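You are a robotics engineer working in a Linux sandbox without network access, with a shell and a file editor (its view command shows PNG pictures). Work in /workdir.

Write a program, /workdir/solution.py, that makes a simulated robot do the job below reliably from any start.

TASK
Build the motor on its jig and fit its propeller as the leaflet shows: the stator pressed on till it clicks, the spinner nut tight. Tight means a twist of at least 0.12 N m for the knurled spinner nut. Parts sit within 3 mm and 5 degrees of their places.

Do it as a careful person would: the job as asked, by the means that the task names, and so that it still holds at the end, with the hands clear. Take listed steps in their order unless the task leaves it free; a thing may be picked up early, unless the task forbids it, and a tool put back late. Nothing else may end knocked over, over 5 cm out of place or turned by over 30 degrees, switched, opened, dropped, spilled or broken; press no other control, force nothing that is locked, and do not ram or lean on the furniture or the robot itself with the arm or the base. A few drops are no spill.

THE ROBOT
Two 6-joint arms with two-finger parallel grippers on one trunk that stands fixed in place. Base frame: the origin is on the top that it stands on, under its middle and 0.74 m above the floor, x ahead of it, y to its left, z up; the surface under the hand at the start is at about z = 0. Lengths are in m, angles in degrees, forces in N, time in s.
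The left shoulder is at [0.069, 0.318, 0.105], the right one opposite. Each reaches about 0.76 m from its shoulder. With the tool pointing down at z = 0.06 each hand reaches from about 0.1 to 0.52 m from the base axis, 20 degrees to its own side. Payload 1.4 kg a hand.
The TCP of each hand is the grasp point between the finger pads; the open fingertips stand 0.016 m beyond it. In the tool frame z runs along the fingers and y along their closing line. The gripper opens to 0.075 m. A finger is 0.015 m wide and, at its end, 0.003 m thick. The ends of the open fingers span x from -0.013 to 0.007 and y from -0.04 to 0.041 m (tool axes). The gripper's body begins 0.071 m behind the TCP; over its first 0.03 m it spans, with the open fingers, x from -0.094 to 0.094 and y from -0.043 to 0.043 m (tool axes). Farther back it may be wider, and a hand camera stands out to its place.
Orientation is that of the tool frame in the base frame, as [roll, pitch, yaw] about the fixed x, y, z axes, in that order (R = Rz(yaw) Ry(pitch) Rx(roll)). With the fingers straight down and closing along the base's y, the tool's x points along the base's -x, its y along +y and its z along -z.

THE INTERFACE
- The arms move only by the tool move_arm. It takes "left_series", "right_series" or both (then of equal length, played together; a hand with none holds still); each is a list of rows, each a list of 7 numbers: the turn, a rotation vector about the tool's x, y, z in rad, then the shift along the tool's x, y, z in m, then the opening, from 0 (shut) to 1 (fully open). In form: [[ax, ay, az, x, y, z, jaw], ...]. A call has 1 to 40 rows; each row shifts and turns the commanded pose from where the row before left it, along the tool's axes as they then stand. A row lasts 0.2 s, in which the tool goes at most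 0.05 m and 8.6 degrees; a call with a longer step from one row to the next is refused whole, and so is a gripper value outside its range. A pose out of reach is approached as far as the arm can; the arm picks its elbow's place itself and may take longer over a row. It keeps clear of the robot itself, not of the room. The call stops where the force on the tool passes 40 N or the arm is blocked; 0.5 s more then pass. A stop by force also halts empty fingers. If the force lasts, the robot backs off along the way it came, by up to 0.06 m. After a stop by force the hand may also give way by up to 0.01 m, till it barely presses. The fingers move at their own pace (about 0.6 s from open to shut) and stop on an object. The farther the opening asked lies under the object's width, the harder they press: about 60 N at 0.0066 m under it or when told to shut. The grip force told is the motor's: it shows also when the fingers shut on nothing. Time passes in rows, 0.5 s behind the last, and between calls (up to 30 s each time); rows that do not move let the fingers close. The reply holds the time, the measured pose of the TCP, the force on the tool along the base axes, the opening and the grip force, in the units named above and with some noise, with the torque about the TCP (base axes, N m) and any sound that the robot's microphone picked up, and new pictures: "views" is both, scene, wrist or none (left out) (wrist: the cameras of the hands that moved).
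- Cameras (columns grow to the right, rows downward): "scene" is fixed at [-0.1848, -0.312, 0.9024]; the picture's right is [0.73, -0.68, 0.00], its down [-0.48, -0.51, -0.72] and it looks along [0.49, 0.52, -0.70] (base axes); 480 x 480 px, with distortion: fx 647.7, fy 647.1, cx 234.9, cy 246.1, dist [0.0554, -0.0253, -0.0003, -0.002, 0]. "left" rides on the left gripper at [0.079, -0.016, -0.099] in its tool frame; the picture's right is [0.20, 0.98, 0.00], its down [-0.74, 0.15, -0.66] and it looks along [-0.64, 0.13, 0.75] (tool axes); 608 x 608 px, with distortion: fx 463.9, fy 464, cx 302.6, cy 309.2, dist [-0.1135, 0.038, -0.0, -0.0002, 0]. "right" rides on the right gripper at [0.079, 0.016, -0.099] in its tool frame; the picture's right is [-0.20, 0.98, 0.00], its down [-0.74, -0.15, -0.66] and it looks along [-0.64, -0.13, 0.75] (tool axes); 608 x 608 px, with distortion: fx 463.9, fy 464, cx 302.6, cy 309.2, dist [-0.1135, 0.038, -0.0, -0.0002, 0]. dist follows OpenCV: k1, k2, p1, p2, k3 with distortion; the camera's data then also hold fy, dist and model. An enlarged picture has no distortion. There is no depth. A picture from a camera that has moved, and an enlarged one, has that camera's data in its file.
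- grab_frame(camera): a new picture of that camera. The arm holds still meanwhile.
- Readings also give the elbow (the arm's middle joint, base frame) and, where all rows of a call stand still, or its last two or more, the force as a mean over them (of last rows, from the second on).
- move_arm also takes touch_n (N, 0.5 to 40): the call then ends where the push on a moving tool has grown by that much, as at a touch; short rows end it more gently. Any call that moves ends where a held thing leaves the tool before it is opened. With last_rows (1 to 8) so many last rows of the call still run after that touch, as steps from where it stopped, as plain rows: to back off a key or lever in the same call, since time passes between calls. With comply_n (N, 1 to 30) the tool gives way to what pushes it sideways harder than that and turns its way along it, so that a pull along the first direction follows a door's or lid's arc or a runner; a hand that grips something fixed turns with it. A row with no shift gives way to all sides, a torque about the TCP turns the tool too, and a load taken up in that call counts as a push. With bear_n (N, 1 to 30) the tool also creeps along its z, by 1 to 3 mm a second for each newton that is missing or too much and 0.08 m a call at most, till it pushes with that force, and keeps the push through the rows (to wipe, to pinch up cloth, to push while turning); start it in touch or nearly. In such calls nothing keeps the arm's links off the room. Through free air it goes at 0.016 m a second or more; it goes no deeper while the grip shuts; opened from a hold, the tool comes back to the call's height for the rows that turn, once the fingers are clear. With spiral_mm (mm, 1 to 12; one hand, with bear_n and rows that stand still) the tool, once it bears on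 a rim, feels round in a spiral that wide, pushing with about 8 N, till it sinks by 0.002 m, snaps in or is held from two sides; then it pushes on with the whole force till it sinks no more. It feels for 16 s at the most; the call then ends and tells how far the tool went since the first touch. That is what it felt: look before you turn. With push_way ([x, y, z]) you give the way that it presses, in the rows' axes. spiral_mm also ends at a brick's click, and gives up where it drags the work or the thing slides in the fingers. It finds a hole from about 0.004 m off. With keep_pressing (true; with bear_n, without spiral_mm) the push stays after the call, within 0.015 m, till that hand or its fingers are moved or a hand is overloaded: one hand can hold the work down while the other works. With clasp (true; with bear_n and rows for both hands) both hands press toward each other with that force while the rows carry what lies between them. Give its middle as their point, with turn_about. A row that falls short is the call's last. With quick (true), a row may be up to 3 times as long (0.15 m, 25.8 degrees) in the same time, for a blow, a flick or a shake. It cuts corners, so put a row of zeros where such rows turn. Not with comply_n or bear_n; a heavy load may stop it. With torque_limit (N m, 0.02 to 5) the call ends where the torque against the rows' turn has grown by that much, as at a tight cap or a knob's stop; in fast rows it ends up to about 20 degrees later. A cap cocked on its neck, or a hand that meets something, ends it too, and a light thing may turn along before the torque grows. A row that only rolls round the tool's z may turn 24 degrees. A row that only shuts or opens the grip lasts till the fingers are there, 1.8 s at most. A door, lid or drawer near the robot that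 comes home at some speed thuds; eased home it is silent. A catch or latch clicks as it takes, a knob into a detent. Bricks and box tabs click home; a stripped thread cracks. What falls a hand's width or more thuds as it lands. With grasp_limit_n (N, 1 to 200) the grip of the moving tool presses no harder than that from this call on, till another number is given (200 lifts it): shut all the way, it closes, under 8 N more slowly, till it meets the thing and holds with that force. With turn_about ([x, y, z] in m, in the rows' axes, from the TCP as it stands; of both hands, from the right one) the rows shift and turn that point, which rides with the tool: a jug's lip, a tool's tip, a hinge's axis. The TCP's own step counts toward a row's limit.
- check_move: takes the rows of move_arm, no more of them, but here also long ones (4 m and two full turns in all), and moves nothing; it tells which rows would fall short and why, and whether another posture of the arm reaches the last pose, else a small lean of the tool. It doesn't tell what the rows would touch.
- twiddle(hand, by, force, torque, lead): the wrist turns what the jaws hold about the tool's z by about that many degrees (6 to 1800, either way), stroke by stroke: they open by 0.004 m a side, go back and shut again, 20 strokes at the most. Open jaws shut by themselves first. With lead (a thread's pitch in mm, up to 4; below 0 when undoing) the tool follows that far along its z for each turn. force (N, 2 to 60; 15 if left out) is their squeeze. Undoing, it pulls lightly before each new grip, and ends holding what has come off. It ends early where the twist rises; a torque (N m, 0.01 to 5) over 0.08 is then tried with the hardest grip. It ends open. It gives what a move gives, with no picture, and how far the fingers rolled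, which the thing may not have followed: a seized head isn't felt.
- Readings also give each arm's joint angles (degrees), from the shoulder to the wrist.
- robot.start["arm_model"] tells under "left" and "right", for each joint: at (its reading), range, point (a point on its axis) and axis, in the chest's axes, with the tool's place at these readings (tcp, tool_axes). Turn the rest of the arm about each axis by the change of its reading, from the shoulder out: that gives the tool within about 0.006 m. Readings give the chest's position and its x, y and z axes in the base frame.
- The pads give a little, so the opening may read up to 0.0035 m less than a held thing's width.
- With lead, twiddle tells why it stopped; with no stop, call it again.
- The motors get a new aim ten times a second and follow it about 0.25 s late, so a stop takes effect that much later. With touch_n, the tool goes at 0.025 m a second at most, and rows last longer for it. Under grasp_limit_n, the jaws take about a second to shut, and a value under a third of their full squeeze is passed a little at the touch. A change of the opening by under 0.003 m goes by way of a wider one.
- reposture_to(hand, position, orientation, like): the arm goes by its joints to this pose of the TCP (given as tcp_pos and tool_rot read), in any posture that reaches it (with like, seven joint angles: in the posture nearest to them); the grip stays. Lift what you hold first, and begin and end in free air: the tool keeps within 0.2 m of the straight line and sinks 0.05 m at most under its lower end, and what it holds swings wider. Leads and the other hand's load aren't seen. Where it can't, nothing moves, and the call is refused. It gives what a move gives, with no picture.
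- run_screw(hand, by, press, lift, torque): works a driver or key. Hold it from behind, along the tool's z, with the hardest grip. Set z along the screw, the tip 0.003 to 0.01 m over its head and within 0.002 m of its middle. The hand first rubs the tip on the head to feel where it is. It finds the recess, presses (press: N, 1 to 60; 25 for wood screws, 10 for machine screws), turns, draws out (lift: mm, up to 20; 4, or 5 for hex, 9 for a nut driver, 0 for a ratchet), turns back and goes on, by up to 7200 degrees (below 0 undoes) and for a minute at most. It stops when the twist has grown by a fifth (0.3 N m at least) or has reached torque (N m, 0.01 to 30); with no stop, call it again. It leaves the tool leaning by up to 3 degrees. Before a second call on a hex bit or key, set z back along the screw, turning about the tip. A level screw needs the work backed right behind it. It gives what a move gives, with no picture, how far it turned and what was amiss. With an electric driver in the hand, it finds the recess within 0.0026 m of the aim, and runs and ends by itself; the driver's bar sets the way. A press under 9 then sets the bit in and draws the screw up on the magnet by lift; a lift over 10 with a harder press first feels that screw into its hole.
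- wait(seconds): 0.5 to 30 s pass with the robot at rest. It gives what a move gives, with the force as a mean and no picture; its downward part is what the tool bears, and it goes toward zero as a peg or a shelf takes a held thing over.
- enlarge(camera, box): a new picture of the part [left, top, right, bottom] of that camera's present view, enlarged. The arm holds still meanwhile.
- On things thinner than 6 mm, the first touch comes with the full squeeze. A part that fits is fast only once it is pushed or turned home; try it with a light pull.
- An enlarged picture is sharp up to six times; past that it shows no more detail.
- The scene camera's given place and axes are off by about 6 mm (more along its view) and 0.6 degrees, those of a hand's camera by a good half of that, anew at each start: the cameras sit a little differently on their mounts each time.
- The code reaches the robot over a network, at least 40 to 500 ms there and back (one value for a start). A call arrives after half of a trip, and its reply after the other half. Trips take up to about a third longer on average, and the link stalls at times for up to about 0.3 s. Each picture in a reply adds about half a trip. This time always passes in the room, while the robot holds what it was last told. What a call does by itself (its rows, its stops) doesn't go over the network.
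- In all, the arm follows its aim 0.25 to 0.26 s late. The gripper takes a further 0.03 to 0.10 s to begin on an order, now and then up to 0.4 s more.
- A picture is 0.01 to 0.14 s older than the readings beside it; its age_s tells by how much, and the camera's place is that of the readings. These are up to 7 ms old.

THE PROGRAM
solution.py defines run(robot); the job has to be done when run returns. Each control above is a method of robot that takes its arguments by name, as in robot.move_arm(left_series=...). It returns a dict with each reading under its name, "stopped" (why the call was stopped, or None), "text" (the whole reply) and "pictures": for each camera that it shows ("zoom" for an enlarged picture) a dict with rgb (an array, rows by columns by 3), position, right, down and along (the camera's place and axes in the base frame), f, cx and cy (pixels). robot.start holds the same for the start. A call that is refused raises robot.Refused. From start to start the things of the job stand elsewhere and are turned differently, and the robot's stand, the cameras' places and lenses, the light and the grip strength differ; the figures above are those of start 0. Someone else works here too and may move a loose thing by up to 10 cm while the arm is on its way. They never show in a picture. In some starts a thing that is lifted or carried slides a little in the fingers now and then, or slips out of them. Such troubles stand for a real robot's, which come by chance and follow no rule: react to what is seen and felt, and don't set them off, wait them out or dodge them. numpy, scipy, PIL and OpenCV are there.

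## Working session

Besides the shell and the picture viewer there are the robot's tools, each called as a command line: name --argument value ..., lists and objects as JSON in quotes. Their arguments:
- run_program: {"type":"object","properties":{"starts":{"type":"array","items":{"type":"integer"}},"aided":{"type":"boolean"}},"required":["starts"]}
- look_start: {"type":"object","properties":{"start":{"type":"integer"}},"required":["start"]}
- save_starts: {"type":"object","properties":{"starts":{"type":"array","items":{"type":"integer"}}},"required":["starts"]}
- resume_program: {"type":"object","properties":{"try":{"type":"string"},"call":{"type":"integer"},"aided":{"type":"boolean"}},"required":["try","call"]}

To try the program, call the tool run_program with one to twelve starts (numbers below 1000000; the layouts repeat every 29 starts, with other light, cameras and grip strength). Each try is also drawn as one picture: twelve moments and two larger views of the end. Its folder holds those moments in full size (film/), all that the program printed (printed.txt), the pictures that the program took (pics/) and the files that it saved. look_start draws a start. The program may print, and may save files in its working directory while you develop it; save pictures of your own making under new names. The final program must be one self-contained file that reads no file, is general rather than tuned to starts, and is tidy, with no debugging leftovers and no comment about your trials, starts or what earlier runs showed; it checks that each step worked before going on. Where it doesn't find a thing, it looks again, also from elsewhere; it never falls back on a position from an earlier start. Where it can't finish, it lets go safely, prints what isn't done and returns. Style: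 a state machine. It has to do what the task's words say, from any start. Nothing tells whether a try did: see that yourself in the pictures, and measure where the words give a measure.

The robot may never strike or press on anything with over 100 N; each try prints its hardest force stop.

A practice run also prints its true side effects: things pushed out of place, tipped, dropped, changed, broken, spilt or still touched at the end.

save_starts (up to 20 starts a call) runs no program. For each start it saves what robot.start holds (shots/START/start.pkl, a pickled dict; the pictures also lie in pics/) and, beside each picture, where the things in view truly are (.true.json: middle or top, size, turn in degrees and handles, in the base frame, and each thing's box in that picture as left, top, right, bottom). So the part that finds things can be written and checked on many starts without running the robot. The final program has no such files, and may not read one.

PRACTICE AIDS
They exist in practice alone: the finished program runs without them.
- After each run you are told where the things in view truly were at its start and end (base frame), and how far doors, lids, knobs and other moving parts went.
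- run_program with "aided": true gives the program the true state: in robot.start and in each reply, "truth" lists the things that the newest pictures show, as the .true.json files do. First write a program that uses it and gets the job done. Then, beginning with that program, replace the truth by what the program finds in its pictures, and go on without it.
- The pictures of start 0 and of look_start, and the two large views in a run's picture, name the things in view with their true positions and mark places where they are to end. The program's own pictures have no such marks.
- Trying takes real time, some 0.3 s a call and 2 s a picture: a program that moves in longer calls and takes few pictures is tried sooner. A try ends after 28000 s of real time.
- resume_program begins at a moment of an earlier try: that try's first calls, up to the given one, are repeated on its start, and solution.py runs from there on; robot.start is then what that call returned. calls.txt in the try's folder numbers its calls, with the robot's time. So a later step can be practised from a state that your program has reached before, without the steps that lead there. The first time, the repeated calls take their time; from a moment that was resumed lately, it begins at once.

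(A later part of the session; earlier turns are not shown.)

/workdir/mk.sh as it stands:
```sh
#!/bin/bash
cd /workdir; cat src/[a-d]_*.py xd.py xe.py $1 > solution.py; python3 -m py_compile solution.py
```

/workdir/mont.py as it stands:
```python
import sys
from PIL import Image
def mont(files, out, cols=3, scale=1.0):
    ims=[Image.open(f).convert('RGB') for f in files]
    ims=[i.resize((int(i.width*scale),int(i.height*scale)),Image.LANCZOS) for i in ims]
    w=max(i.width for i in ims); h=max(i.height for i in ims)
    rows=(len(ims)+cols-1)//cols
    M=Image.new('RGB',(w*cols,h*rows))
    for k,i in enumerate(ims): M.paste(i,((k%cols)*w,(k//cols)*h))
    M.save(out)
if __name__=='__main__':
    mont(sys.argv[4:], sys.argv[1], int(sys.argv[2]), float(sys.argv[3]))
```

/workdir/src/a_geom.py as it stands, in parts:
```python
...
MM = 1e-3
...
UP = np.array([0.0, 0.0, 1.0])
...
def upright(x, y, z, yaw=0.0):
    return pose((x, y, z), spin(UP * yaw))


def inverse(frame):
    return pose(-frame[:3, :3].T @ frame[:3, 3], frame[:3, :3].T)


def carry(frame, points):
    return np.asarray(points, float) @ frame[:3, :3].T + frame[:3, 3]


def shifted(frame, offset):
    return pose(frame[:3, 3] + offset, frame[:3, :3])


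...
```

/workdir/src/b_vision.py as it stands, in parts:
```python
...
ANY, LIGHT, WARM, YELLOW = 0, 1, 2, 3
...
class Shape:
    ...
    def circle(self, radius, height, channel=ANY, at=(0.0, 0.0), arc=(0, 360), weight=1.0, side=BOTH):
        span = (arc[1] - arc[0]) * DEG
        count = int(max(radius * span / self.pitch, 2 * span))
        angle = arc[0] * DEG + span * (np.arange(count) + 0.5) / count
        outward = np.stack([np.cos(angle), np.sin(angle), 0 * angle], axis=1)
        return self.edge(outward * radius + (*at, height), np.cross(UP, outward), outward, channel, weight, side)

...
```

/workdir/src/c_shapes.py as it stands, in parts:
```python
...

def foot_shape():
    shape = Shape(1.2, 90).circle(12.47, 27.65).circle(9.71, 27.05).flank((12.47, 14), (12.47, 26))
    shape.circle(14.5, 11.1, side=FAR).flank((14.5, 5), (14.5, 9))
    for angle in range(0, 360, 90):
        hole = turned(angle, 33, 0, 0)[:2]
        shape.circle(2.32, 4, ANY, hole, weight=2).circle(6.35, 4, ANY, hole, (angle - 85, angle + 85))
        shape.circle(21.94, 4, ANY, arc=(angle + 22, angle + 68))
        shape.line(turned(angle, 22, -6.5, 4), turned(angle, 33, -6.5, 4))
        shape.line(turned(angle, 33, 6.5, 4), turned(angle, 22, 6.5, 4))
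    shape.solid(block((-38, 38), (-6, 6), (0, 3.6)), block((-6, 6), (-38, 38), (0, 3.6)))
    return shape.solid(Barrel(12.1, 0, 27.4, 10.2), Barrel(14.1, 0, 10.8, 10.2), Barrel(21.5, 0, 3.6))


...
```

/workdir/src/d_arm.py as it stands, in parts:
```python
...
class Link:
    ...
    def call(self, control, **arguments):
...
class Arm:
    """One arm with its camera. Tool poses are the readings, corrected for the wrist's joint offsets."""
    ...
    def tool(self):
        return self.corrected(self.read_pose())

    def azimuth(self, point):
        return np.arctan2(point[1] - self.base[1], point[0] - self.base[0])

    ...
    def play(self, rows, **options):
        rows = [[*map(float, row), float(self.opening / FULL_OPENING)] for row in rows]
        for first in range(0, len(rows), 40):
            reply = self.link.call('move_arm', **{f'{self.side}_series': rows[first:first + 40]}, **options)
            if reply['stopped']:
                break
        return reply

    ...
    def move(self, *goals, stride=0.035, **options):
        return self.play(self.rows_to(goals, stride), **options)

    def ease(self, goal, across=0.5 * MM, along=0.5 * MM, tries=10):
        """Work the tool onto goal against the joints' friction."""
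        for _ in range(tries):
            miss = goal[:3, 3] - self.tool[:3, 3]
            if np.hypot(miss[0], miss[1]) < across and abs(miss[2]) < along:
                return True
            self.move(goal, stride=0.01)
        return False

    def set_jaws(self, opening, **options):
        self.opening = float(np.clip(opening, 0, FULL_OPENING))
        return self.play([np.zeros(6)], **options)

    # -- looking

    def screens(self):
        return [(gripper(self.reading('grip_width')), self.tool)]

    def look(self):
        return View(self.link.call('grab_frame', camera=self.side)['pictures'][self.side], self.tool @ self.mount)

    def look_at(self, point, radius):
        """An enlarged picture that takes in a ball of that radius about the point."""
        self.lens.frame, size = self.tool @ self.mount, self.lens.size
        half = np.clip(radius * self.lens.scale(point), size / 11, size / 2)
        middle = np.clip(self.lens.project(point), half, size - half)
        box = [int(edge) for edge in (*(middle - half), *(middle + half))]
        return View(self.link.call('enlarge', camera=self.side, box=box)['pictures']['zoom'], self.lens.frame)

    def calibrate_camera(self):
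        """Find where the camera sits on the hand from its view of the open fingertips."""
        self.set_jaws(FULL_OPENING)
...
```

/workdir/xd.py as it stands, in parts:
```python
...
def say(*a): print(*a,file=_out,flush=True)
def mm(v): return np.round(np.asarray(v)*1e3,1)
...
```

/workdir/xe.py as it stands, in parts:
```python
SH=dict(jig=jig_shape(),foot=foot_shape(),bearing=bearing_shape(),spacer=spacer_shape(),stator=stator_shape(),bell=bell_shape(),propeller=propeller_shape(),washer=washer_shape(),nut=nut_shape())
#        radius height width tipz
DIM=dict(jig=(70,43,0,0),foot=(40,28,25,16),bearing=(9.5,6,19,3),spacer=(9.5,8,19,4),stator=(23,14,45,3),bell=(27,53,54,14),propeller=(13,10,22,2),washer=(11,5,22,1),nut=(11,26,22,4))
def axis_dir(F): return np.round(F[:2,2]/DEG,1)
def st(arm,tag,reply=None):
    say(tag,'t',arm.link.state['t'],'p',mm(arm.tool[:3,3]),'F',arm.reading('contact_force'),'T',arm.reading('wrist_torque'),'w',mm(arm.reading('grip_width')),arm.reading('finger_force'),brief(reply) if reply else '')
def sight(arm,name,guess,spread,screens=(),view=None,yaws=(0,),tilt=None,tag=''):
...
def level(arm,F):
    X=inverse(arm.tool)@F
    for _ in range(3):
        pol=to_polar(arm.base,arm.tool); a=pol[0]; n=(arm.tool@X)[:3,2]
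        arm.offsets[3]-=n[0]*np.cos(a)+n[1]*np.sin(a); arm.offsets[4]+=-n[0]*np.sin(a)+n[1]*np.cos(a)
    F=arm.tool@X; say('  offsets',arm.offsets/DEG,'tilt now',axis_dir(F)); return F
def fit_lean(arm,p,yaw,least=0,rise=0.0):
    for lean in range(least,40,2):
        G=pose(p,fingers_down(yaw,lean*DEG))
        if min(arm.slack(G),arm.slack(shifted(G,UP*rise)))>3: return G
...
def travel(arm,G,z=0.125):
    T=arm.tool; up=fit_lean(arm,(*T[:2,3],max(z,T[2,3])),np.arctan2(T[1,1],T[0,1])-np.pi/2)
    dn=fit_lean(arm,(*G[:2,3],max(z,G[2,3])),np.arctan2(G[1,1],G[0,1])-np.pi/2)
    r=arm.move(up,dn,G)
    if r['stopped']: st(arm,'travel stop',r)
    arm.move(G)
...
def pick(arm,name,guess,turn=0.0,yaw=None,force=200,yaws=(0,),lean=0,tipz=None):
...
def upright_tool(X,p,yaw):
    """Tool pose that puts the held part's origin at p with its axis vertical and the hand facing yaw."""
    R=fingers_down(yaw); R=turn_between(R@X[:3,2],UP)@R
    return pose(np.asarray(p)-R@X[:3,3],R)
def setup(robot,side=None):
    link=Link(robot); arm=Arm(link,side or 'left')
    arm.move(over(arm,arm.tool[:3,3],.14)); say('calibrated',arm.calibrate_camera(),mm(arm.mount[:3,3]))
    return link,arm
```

View /workdir/v/a.png

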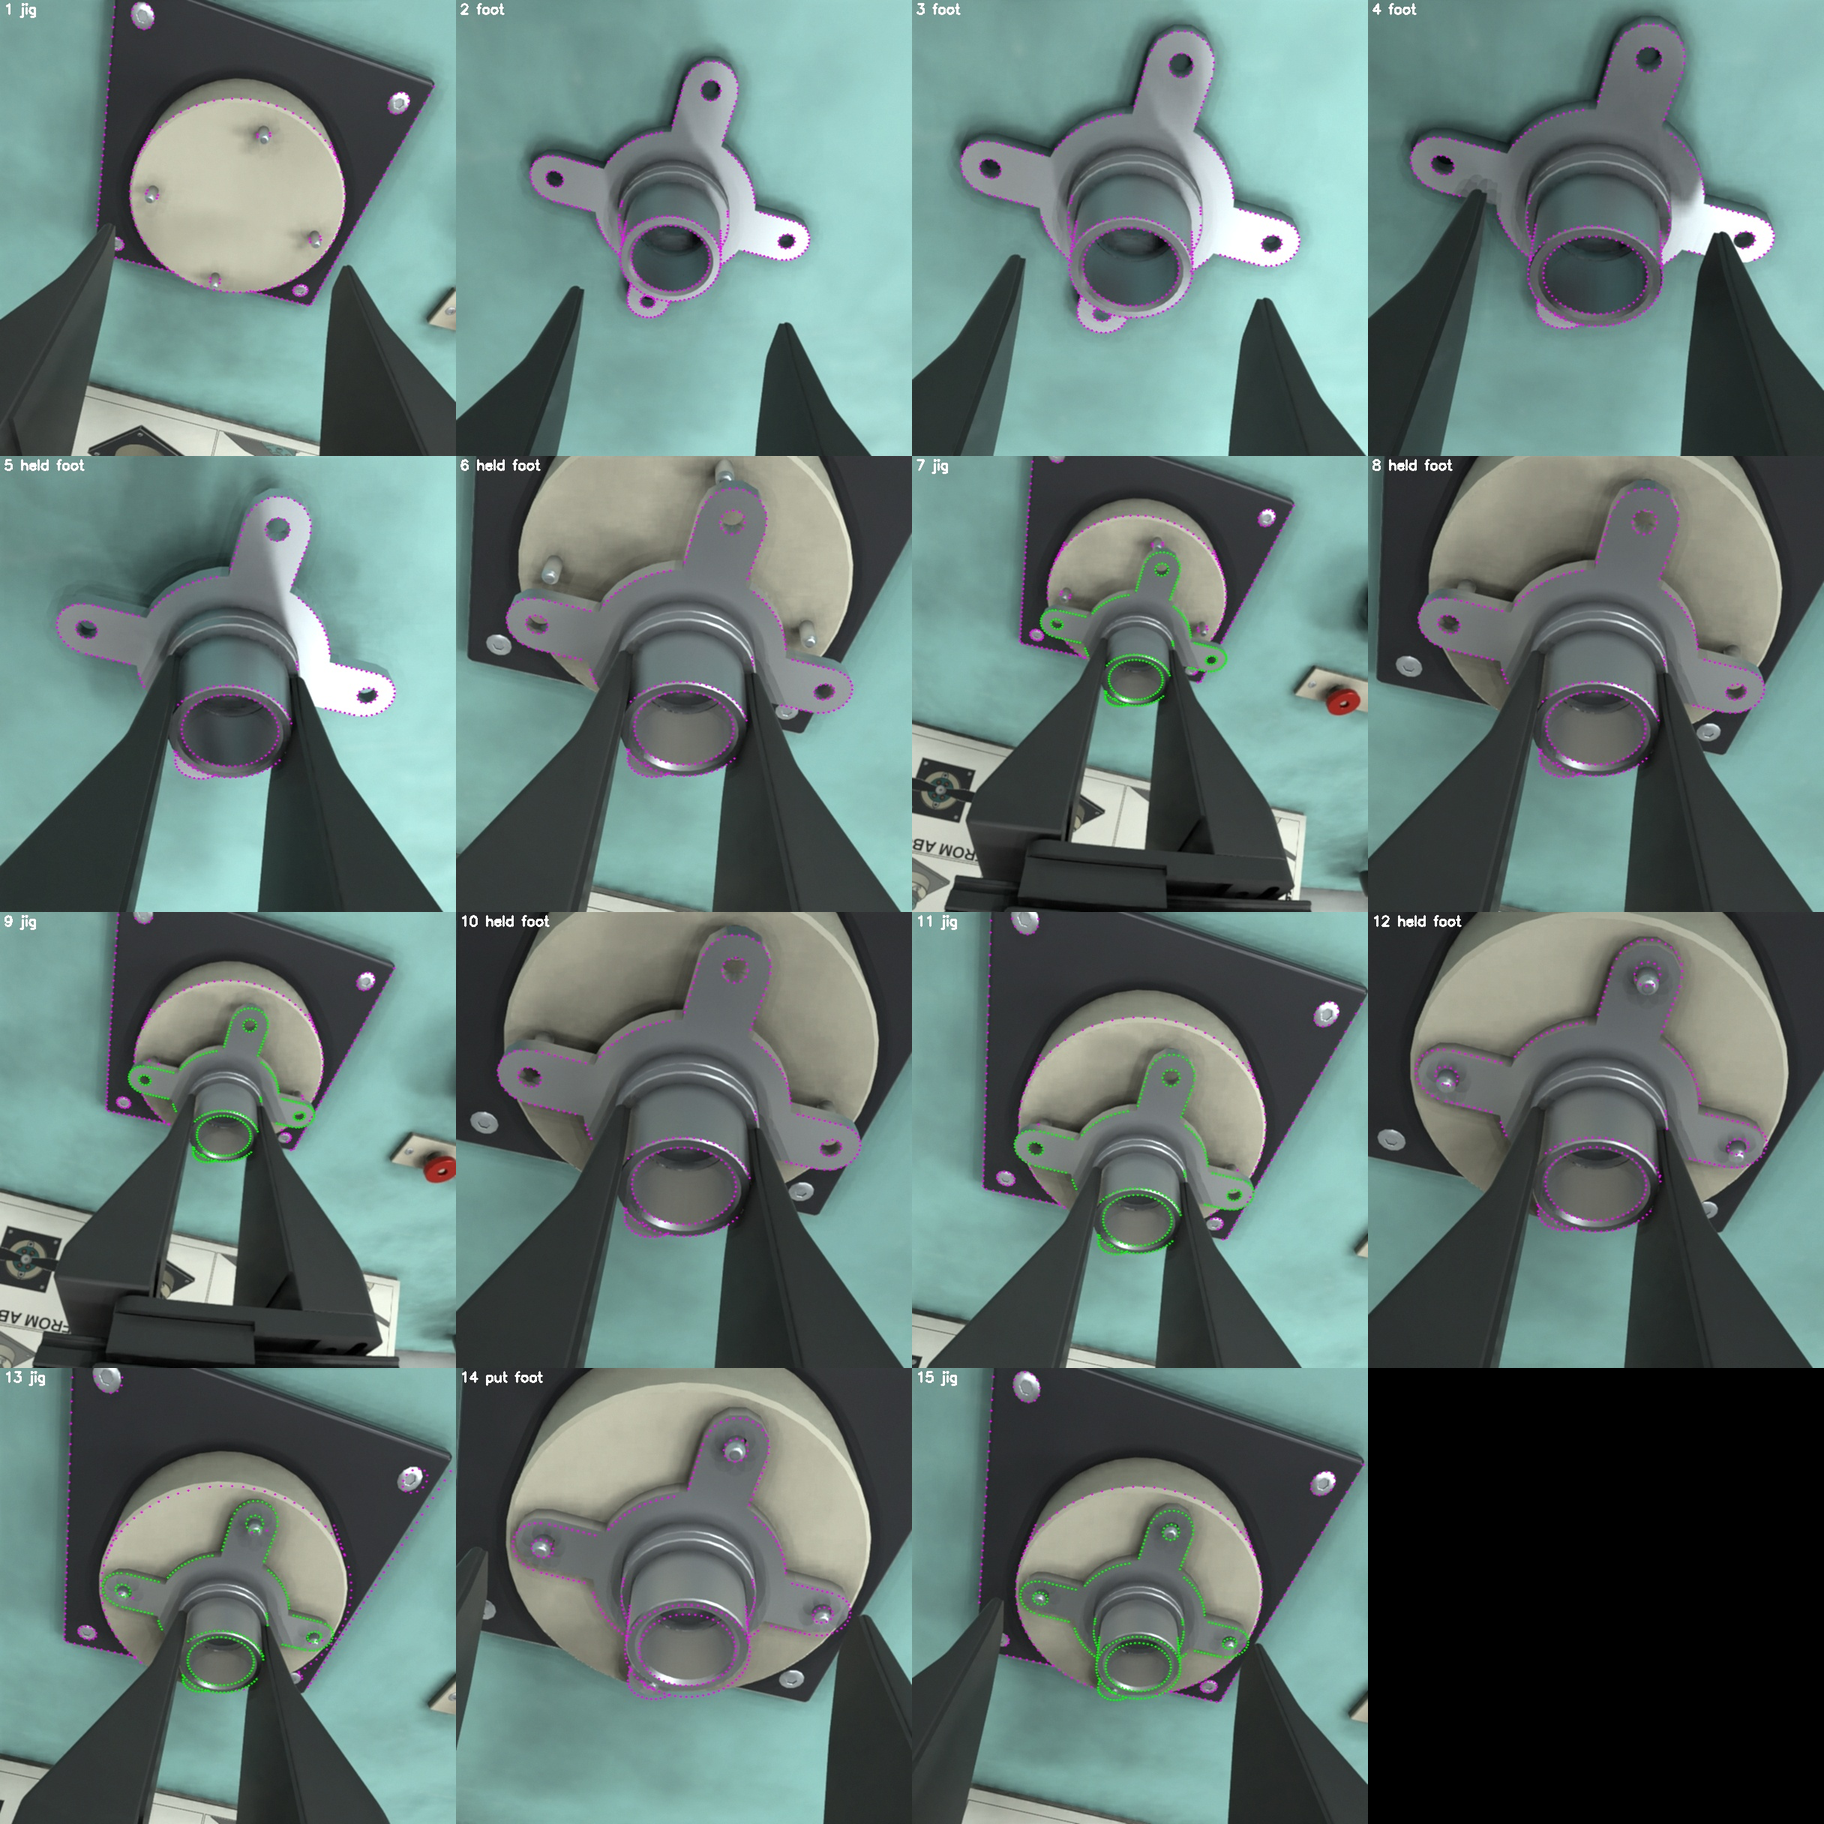

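```bash
cd /workdir && python3 - <<'E'
s=open('src/c_shapes.py').read()
s=s.replace("def foot_shape():","def foot_shape(mounted=False):")
s=s.replace("""        shape.circle(2.32, 4, ANY, hole, weight=2).circle(6.35, 4, ANY, hole, (angle - 85, angle + 85))
""","""        if not mounted:
            shape.circle(2.32, 4, ANY, hole, weight=2)
        shape.circle(6.35, 4, ANY, hole, (angle - 85, angle + 85))
""")
open('src/c_shapes.py','w').write(s)
s=open('xe.py').read()
s=s.replace("SH=dict(","SH=dict(seat=foot_shape(True),").replace("DIM=dict(","DIM=dict(seat=(40,28,0,0),")
s+='''
def ease(self, goal, across=0.5 * MM, along=0.5 * MM, tries=10):
    tr=[]
    for _ in range(tries):
        miss = goal[:3, 3] - self.tool[:3, 3]; tr.append(str(mm(miss)))
        if np.hypot(miss[0], miss[1]) < across and abs(miss[2]) < along: break
        self.move(goal, stride=0.01)
    say('    ease',' '.join(tr)); return len(tr)<tries
Arm.ease=ease
def truth(link):
    T={}
    for cam in('scene','left','right'):
        for t in link.call('grab_frame',camera=cam).get('truth',[]): T[(t['name'].split()[-1],round(t['centre'][1],2))]=t
    return T
def find_jig(arm,jig,screens=()):
    travel(arm,fit_lean(arm,jig+UP*.11,arm.azimuth(jig)))
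    J,_=sight(arm,'jig',upright(*jig),.014,screens,yaws=(-6,-3,0,3,6)); return level(arm,J)
def place(arm,name,X,target,S,z_touch,turn=0,hovers=(.008,.002),yaw=None):
    yaw=arm.azimuth(S[:3,3])+turn if yaw is None else yaw
    def goal(z): return upright_tool(X,carry(S,(0,0,z_touch+z)),yaw)
    def look(spread):
        F,v=sight(arm,name,arm.tool@X,min(spread,.002),tag='held ')
        S2,_=sight(arm,target,S,spread,[(SH[name],F)],tilt=.01)
        D=inverse(S2)@F; say('  rel',mm(D[:3,3]),axis_dir(D),'held',mm((inverse(arm.tool)@F)[:3,3])); return inverse(arm.tool)@F,S2
    travel(arm,goal(hovers[0]+.004),.135)
    for k,z in enumerate(hovers):
        X,S=look(.005 if k==0 else 0)
        arm.move(goal(z),stride=.01); ok=arm.ease(goal(z),.4*MM if z<.004 else 1*MM,1*MM)
    X,S=look(0)
    return X,S,look
'''
open('xe.py','w').write(s)
E
cat > e7.py <<'E'
def run(robot):
    link,arm=setup(robot); jig=np.array([.328,.3,0])
    J=find_jig(arm,jig,[(SH['seat'],upright(.328,.3,.035))])
    S,_=sight(arm,'seat',J@upright(0,0,.035),.003,tilt=.01)
    for name,y in(('bearing',.509),('spacer',.561),('bearing',.613)):
        say('=====',name)
        X=pick(arm,name,upright(.368,y,.014))
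        X,S,look=place(arm,name,X,'seat',S,.028)
        r=arm.play([np.zeros(6)]*8,bear_n=5); st(arm,'bear',r)
        F,v=sight(arm,name,arm.tool@X,0,tag='held '); S,_=sight(arm,'seat',S,0,[(SH[name],F)],tilt=.01); D=inverse(S)@F; say('  rel',mm(D[:3,3]),axis_dir(D))
        if D[2,3]>.0265:
            r=arm.play([np.zeros(6)]*3,bear_n=10,spiral_mm=3); st(arm,'spiral',r)
            F,v=sight(arm,name,arm.tool@X,0,tag='held '); S,_=sight(arm,'seat',S,0,[(SH[name],F)],tilt=.01); D=inverse(S)@F; say('  rel',mm(D[:3,3]),axis_dir(D))
        r=arm.set_jaws(.03); st(arm,'open',r)
        arm.move(shifted(arm.tool,UP*.02)); S,_=sight(arm,'seat',S,0.003,tilt=.01,tag='after ')
E
./mk.sh e7.py
```

```text
(no output)
```

resume_program --try "010_start0" --call 55 --aided true

```text
start 0: the program ran to its end; ended at 163 s after 134 calls; force stops 0; side effects: none; picture: runs/011_start0/film.png
truly, at the start (base frame, m): motor foot middle [0.279, 0.699, 0.014], turned 156.0 degrees; ball bearing middle [0.368, 0.613, 0.017], turned -90.0 degrees; ball bearing middle [0.368, 0.509, 0.017], turned -90.0 degrees; brass spacer middle [0.368, 0.561, 0.018], turned -90.0 degrees; rotor bell middle [0.292, 0.454, 0.027], turned -116.0 degrees; black propeller middle [0.388, 0.03, 0.019], turned -90.0 degrees; red washer middle [0.368, 0.457, 0.017], turned -90.0 degrees; copper wound stator middle [0.218, 0.225, 0.007], turned -7.0 degrees; knurled spinner nut middle [0.467, 0.105, 0.013], turned 108.0 degrees; sticky notes middle [0.658, -0.17, 0.005], turned -78.0 degrees; ear defenders middle [0.618, 0.78, 0.041], turned -70.0 degrees
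truly, at the end (base frame, m): motor foot middle [0.328, 0.3, 0.049], turned 90.0 degrees; ball bearing middle [0.328, 0.3, 0.063], turned -127.0 degrees; ball bearing middle [0.328, 0.301, 0.046], turned -120.0 degrees; brass spacer middle [0.329, 0.301, 0.053], turned -125.0 degrees; rotor bell middle [0.292, 0.454, 0.027], turned -116.0 degrees; black propeller middle [0.388, 0.03, 0.019], turned -90.0 degrees; red washer middle [0.368, 0.457, 0.017], turned -90.0 degrees; copper wound stator middle [0.218, 0.225, 0.007], turned -7.0 degrees; knurled spinner nut middle [0.467, 0.105, 0.013], turned 108.0 degrees; leaflet middle [0.614, 0.332, 0.133], turned -96.0 degrees; sticky notes middle [0.658, -0.17, 0.005], turned -78.0 degrees
```

```bash
cd /workdir && d=$(ls -d runs/* | tail -1); echo $d; cut -c1-330 $d/out.txt | sed 's/left joints allow[^|]*//'
```

```text
runs/011_start0
calibrated True [ 78.6 -15.1 -97.3]
  see  jig [326.7 304.2   0.8] tilt [ 1.1 -1.9] yaw -4.4 sup 0.94 0.92 moved [-1.3  4.2  0.8]
  offsets [ 0.    0.    0.   -1.13 -1.94  0.  ] tilt now [ 0. -0.]
  see  seat [329.7 294.9  36.2] tilt [-0.3 -0.1] yaw -4.9 sup 0.43 1.0 moved [-2.4  0.   1.2]
===== bearing
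  see  bearing [370.4 505.5  14.1] tilt [-0.  -0.6] yaw -0.0 sup 1.0 1.0 moved [ 2.4 -3.5  0.1]
  see  bearing [371.7 503.9  13.5] tilt [ 0.  -0.6] yaw -0.0 sup 1.0 1.0 moved [ 1.3 -1.6 -0.6]
    ease [ 0.5 -1.3 -2.6] [ 1.  -0.4  0.6] [0.9 0.4 1. ] [-1.3  0.7  1. ] [-0.7  0.9  1. ] [-0.5  0.5  1.1] [0.5 0.4 0.8] [ 0.5  0.3 -0.4]
at grasp True miss [ 0.5  0.3 -0.4] t 73.7 p [371.2 503.6  32.7] F [-2.3, -1.1, -0.1] T [0.03, -0.03, 0.02] w 38.8 0.1 
  see  bearing [372.2 504.9  11.8] tilt [ 0.3 -1.2] yaw 0.0 sup 0.4 1.0 moved [ 0.5  1.  -1.6]
  in tool [-1.7  0.5 20.9]
shut t 74.9 p [370.7 504.7  32.8] F [-0.2, -0.1, -0.4] T [-0.01, 0.0, 0.03] w 17.4 60.0 
lifted t 76.1 p [369.5 503.6  41.8] F [-0.6, -1.6, -1.9] T [0.02, -0.01, -0.03] w 17.4 60.0 
  see held  bearing [369.4 503.7  22.9] tilt [ 0.7 -0.1] yaw -0.0 sup 1.0 0.79 moved [-1.  -0.6  2.1]
  held [-0.2  0.1 18.9] axis [ 0.3 -0.3]
  see held  bearing [327.7 295.2  76.4] tilt [0.1 0.1] yaw -35.4 sup 0.99 0.79 moved [-0. -0. -0.]
  see  seat [331.5 296.5  35.5] tilt [ 0.1 -0.1] yaw -4.5 sup 0.82 0.76 moved [ 1.8  1.5 -0.7]
  rel [-3.7 -1.5 40.9] [-0.1  0.1] held [-0.2  0.1 18.9]
    ease [ 0.1  1.1 -0.1] [-0.1  0.2  0.2]
  see held  bearing [331.7 296.2  71.3] tilt [0.1 0. ] yaw -35.3 sup 1.0 0.79 moved [ 0.  0. -0.]
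  see  seat [331.5 296.8  35.4] tilt [ 0.2 -0.1] yaw -4.5 sup 0.82 0.78 moved [-0.   0.3 -0.1]
  rel [ 0.1 -0.5 35.9] [-0.1  0.1] held [-0.3  0.1 18.9]
    ease [-1.5 -0.3 -0.7] [ 0.4 -0.1  1.3] [ 0.4 -1.3  1.7] [ 0.7 -0.3  1.6] [ 0.6 -0.3  1.6] [ 1.  -0.2  1.3] [ 0.7 -0.   0.4] [ 0.2 -0.  -0.3]
  see held  bearing [331.4 296.8  65.7] tilt [ 0.  -0.1] yaw -35.3 sup 1.0 0.79 moved [-0.  0.  0.]
  see  seat [331.3 295.9  35.8] tilt [0.2 0. ] yaw -4.5 sup 0.83 0.75 moved [-0.2 -0.9  0.4]
  rel [-0.1  0.9 29.9] [-0.2 -0.2] held [-0.2  0.1 18.9]
bear t 92.1 p [332.3 296.8  78.3] F [3.6, -0.1, 5.8] T [0.12, 0.04, 0.01] w 17.4 59.8 
  see held  bearing [332.8 296.7  59.2] tilt [-0.6  0.2] yaw -35.3 sup 0.9 0.79 moved [ 0.1 -0.  -0.2]
  see  seat [331.6 296.4  35.9] tilt [0.2 0.1] yaw -4.5 sup 0.8 0.75 moved [0.3 0.5 0.1]
  rel [ 1.2  0.4 23.3] [-0.8  0. ]
open t 93.6 p [332.4 295.4  74.6] F [0.7, -0.7, 1.1] T [-0.06, 0.07, 0.03] w 30.5 0.1 
  see after  seat [331.7 296.6  35.8] tilt [ 0.1 -0. ] yaw -4.0 sup 0.85 1.0 moved [ 0.1  0.2 -0.1]
===== spacer
  see  spacer [370.3 557.5  12.7] tilt [-0.1 -0.6] yaw -0.0 sup 0.93 1.0 moved [ 2.3 -3.5 -1.3]
  see  spacer [372.4 556.   13.4] tilt [ 0. -1.] yaw -0.0 sup 0.99 1.0 moved [ 2.1 -1.5  0.6]
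    ease [ 0.   0.4 -1.3] [-0.3 -0.4 -0.8] [0.4 0.7 1.1] [-0.1 -0.1  0.7] [-0.5 -0.2  0.8] [-0.2 -0.3  0.7] [ 0.6  0.5 -2.7] [-0.1  0.  -2.3] [-0.7  0.3 -1.5] [-0.5  0.3 -0.5]
at grasp False miss [-0.5  0.3 -0.5] t 109.5 p [372.9 555.7  33.6] F [-0.8, -0.3, -0.8] T [0.0, 0.02, -0.01] w 39.4 0.1 
  see  spacer [372.1 556.7  13.4] tilt [ 0.1 -0.9] yaw -0.0 sup 0.98 1.0 moved [-0.3  0.7  0. ]
  in tool [-0.   1.2 20.3]
shut t 110.7 p [372.6 556.   32.9] F [1.0, 1.4, 0.9] T [0.0, -0.01, 0.05] w 17.1 59.8 
lifted t 111.9 p [371.4 555.7  42.3] F [-2.7, -1.9, -1.7] T [0.04, -0.01, 0.0] w 17.1 60.0 
  see held  spacer [371.3 556.1  22.8] tilt [ 1.  -1.3] yaw 0.1 sup 1.0 0.64 moved [-0.   0.4  0.1]
  held [-0.2  0.3 19.5] axis [ 0.3 -1.5]
  see held  spacer [331.6 296.1  76.3] tilt [-0.  -0.2] yaw -40.8 sup 1.0 0.64 moved [-0.1  0.   0.2]
  see  seat [329.4 296.6  36.6] tilt [-0.1 -0.1] yaw -4.0 sup 0.5 0.87 moved [-2.3  0.   0.9]
  rel [ 2.3 -0.3 39.7] [ 0.1 -0.1] held [-0.1  0.3 19.3]
    ease [ 0.4 -0.9  1.6] [-0.2 -0.7  1.7] [ 0.  -0.6  1.6] [ 0.5 -0.3  1.4] [ 0.9 -0.5  0.6] [ 0.4  0.5 -0.6]
  see held  spacer [329.  296.   73.3] tilt [0.  0.1] yaw -40.7 sup 1.0 0.64 moved [-0. -0.  0.]
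  see  seat [328.3 296.7  38.5] tilt [ 0.  -0.2] yaw -4.1 sup 0.47 0.81 moved [-1.1  0.   1.9]
  rel [ 0.7 -0.5 34.7] [-0.   0.3] held [-0.1  0.3 19.3]
    ease [-1.9  0.3 -3. ] [ 0.8  0.4 -0.2] [ 0.4 -0.1 -0.1] [ 0.5  0.  -0.1] [ 1.3 -0.3 -0.2] [0.  0.  0.5]
  see held  spacer [328.4 296.6  67.8] tilt [-0.1  0.1] yaw -41.0 sup 1.0 0.64 moved [ 0.1 -0.  -0.2]
  see  seat [328.2 296.7  38.4] tilt [ 0.3 -0.3] yaw -4.2 sup 0.45 0.74 moved [-0.1  0.  -0.2]
  rel [ 0.   0.  29.4] [-0.4  0.3] held [-0.2  0.3 19.5]
bear t 129.8 p [331.4 296.6  80.7] F [2.2, -0.5, 6.1] T [-0.04, 0.05, -0.03] w 17.1 59.8 
  see held  spacer [331.8 296.3  61.1] tilt [-0.9  0.2] yaw -41.0 sup 1.0 0.65 moved [ 0.  0. -0.]
  see  seat [328.8 296.6  37.6] tilt [ 0.5 -0.3] yaw -4.2 sup 0.44 0.72 moved [ 0.6 -0.  -0.8]
  rel [ 2.8  0.  23.6] [-1.4  0.3]
open t 131.2 p [331.2 296.8  77.2] F [-0.6, -0.7, 1.1] T [-0.01, 0.05, 0.0] w 30.0 0.0 
  see after  seat [327.7 295.3  39.2] tilt [-0.  -0.1] yaw -4.3 sup 0.46 0.99 moved [-1.1 -1.3  1.6]
===== bearing
  see  bearing [369.7 609.5  14.3] tilt [ 0.2 -0.9] yaw 0.0 sup 0.99 1.0 moved [ 1.7 -3.5  0.3]
  see  bearing [370.5 608.8  15.1] tilt [ 0.2 -0.9] yaw 0.0 sup 0.99 1.0 moved [ 0.8 -0.7  0.8]
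    ease [-0.5 -1.9 -2.2] [ 0.4 -0.2 -0.5]
at grasp True miss [ 0.4 -0.2 -0.5] t 140.8 p [369.7 608.6  34.3] F [3.6, 3.9, -0.2] T [0.01, 0.0, -0.03] w 38.9 0.2 
  see  bearing [371.3 608.9  14.4] tilt [ 0.  -0.9] yaw 0.0 sup 0.41 1.0 moved [ 0.8  0.1 -0.7]
  in tool [-0.6 -0.9 20. ]
shut t 142.0 p [370.5 607.5  34.5] F [2.9, 3.6, 0.1] T [-0.05, -0.01, -0.06] w 17.4 60.7 
lifted t 143.2 p [371.3 607.3  47.3] F [-0.1, 1.1, -1.2] T [-0.03, -0.06, -0.02] w 17.4 60.0 
  see held  bearing [372.1 607.9  28. ] tilt [-0.9  0.1] yaw 0.0 sup 1.0 0.79 moved [-0.4 -0.5  0.8]
  held [-0.2 -0.1 19.3] axis [-1.8  0.3]
  see held  bearing [326.9 295.4  78.9] tilt [ 0.2 -0.4] yaw -46.4 sup 0.99 0.79 moved [-0.1  0.   0.1]
  see  seat [329.8 295.3  39.4] tilt [ 0.2 -0.6] yaw -4.2 sup 0.56 0.78 moved [2.1 0.  0.2]
  rel [-3.2  0.3 39.5] [-0.1  0.2] held [-0.1 -0.1 19.3]
    ease [ 0.7 -1.1 -3. ] [-0.1  0.1 -1.7] [-1.2  1.   0.4] [-0.7  0.6  0.3]
  see held  bearing [330.8 294.3  75.1] tilt [-0.2  0.1] yaw -46.5 sup 0.99 0.79 moved [-0.  0. -0.]
  see  seat [331.1 295.5  36.9] tilt [0.2 0.2] yaw -4.4 sup 0.76 0.8 moved [ 1.2  0.2 -2.5]
  rel [-0.3 -1.4 38.2] [-0.5 -0.1] held [-0.1 -0.  19.3]
    ease [ 1.3  1.5 -0.8] [ 1.3 -0.8  1.2] [ 0.9 -0.   1.3] [-0.5 -0.1  0.5] [-2.3 -0.1  0.5] [-1.1 -0.4  1.1] [0.  0.1 0.2]
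  see held  bearing [331.1 295.5  66.7] tilt [ 0.  -0.1] yaw -46.5 sup 0.98 0.79 moved [-0. -0.  0.]
  see  seat [330.8 295.5  37.3] tilt [0.3 0.3] yaw -4.6 sup 0.78 0.74 moved [-0.2 -0.   0.4]
  rel [ 0.1 -0.1 29.4] [-0.2 -0.4] held [-0.1 -0.1 19.2]
bear t 160.8 p [328.6 295.8  81.7] F [2.6, 0.1, 5.7] T [-0.04, 0.05, 0.05] w 17.4 59.8 
  see held  bearing [329.6 295.8  62.2] tilt [-0.2  0.1] yaw -46.5 sup 0.99 0.79 moved [ 0.2  0.  -0.3]
  see  seat [330.9 295.6  37. ] tilt [0.2 0.3] yaw -4.6 sup 0.69 0.67 moved [ 0.1  0.1 -0.3]
  rel [-1.4  0.  25.2] [-0.4 -0.3]
open t 162.3 p [329.9 295.9  79.3] F [2.2, -0.6, 1.4] T [0.02, 0.06, 0.01] w 30.5 0.1 
  see after  seat [331.4 297.3  34.7] tilt [0.2 0.2] yaw -4.6 sup 0.35 1.0 moved [ 0.5  1.7 -2.3]
```

```bash
cd /workdir && ls runs/011_start0/s*.jpg | wc -l; cd runs/011_start0; python3 /workdir/mont.py /workdir/v/a.png 4 0.75 s002*.jpg s005*.jpg s006*.jpg s011*.jpg s012*.jpg s013*.jpg s015*.jpg s025*.jpg s027*.jpg s028*.jpg s039*.jpg s041*.jpg
```

```text
41
```

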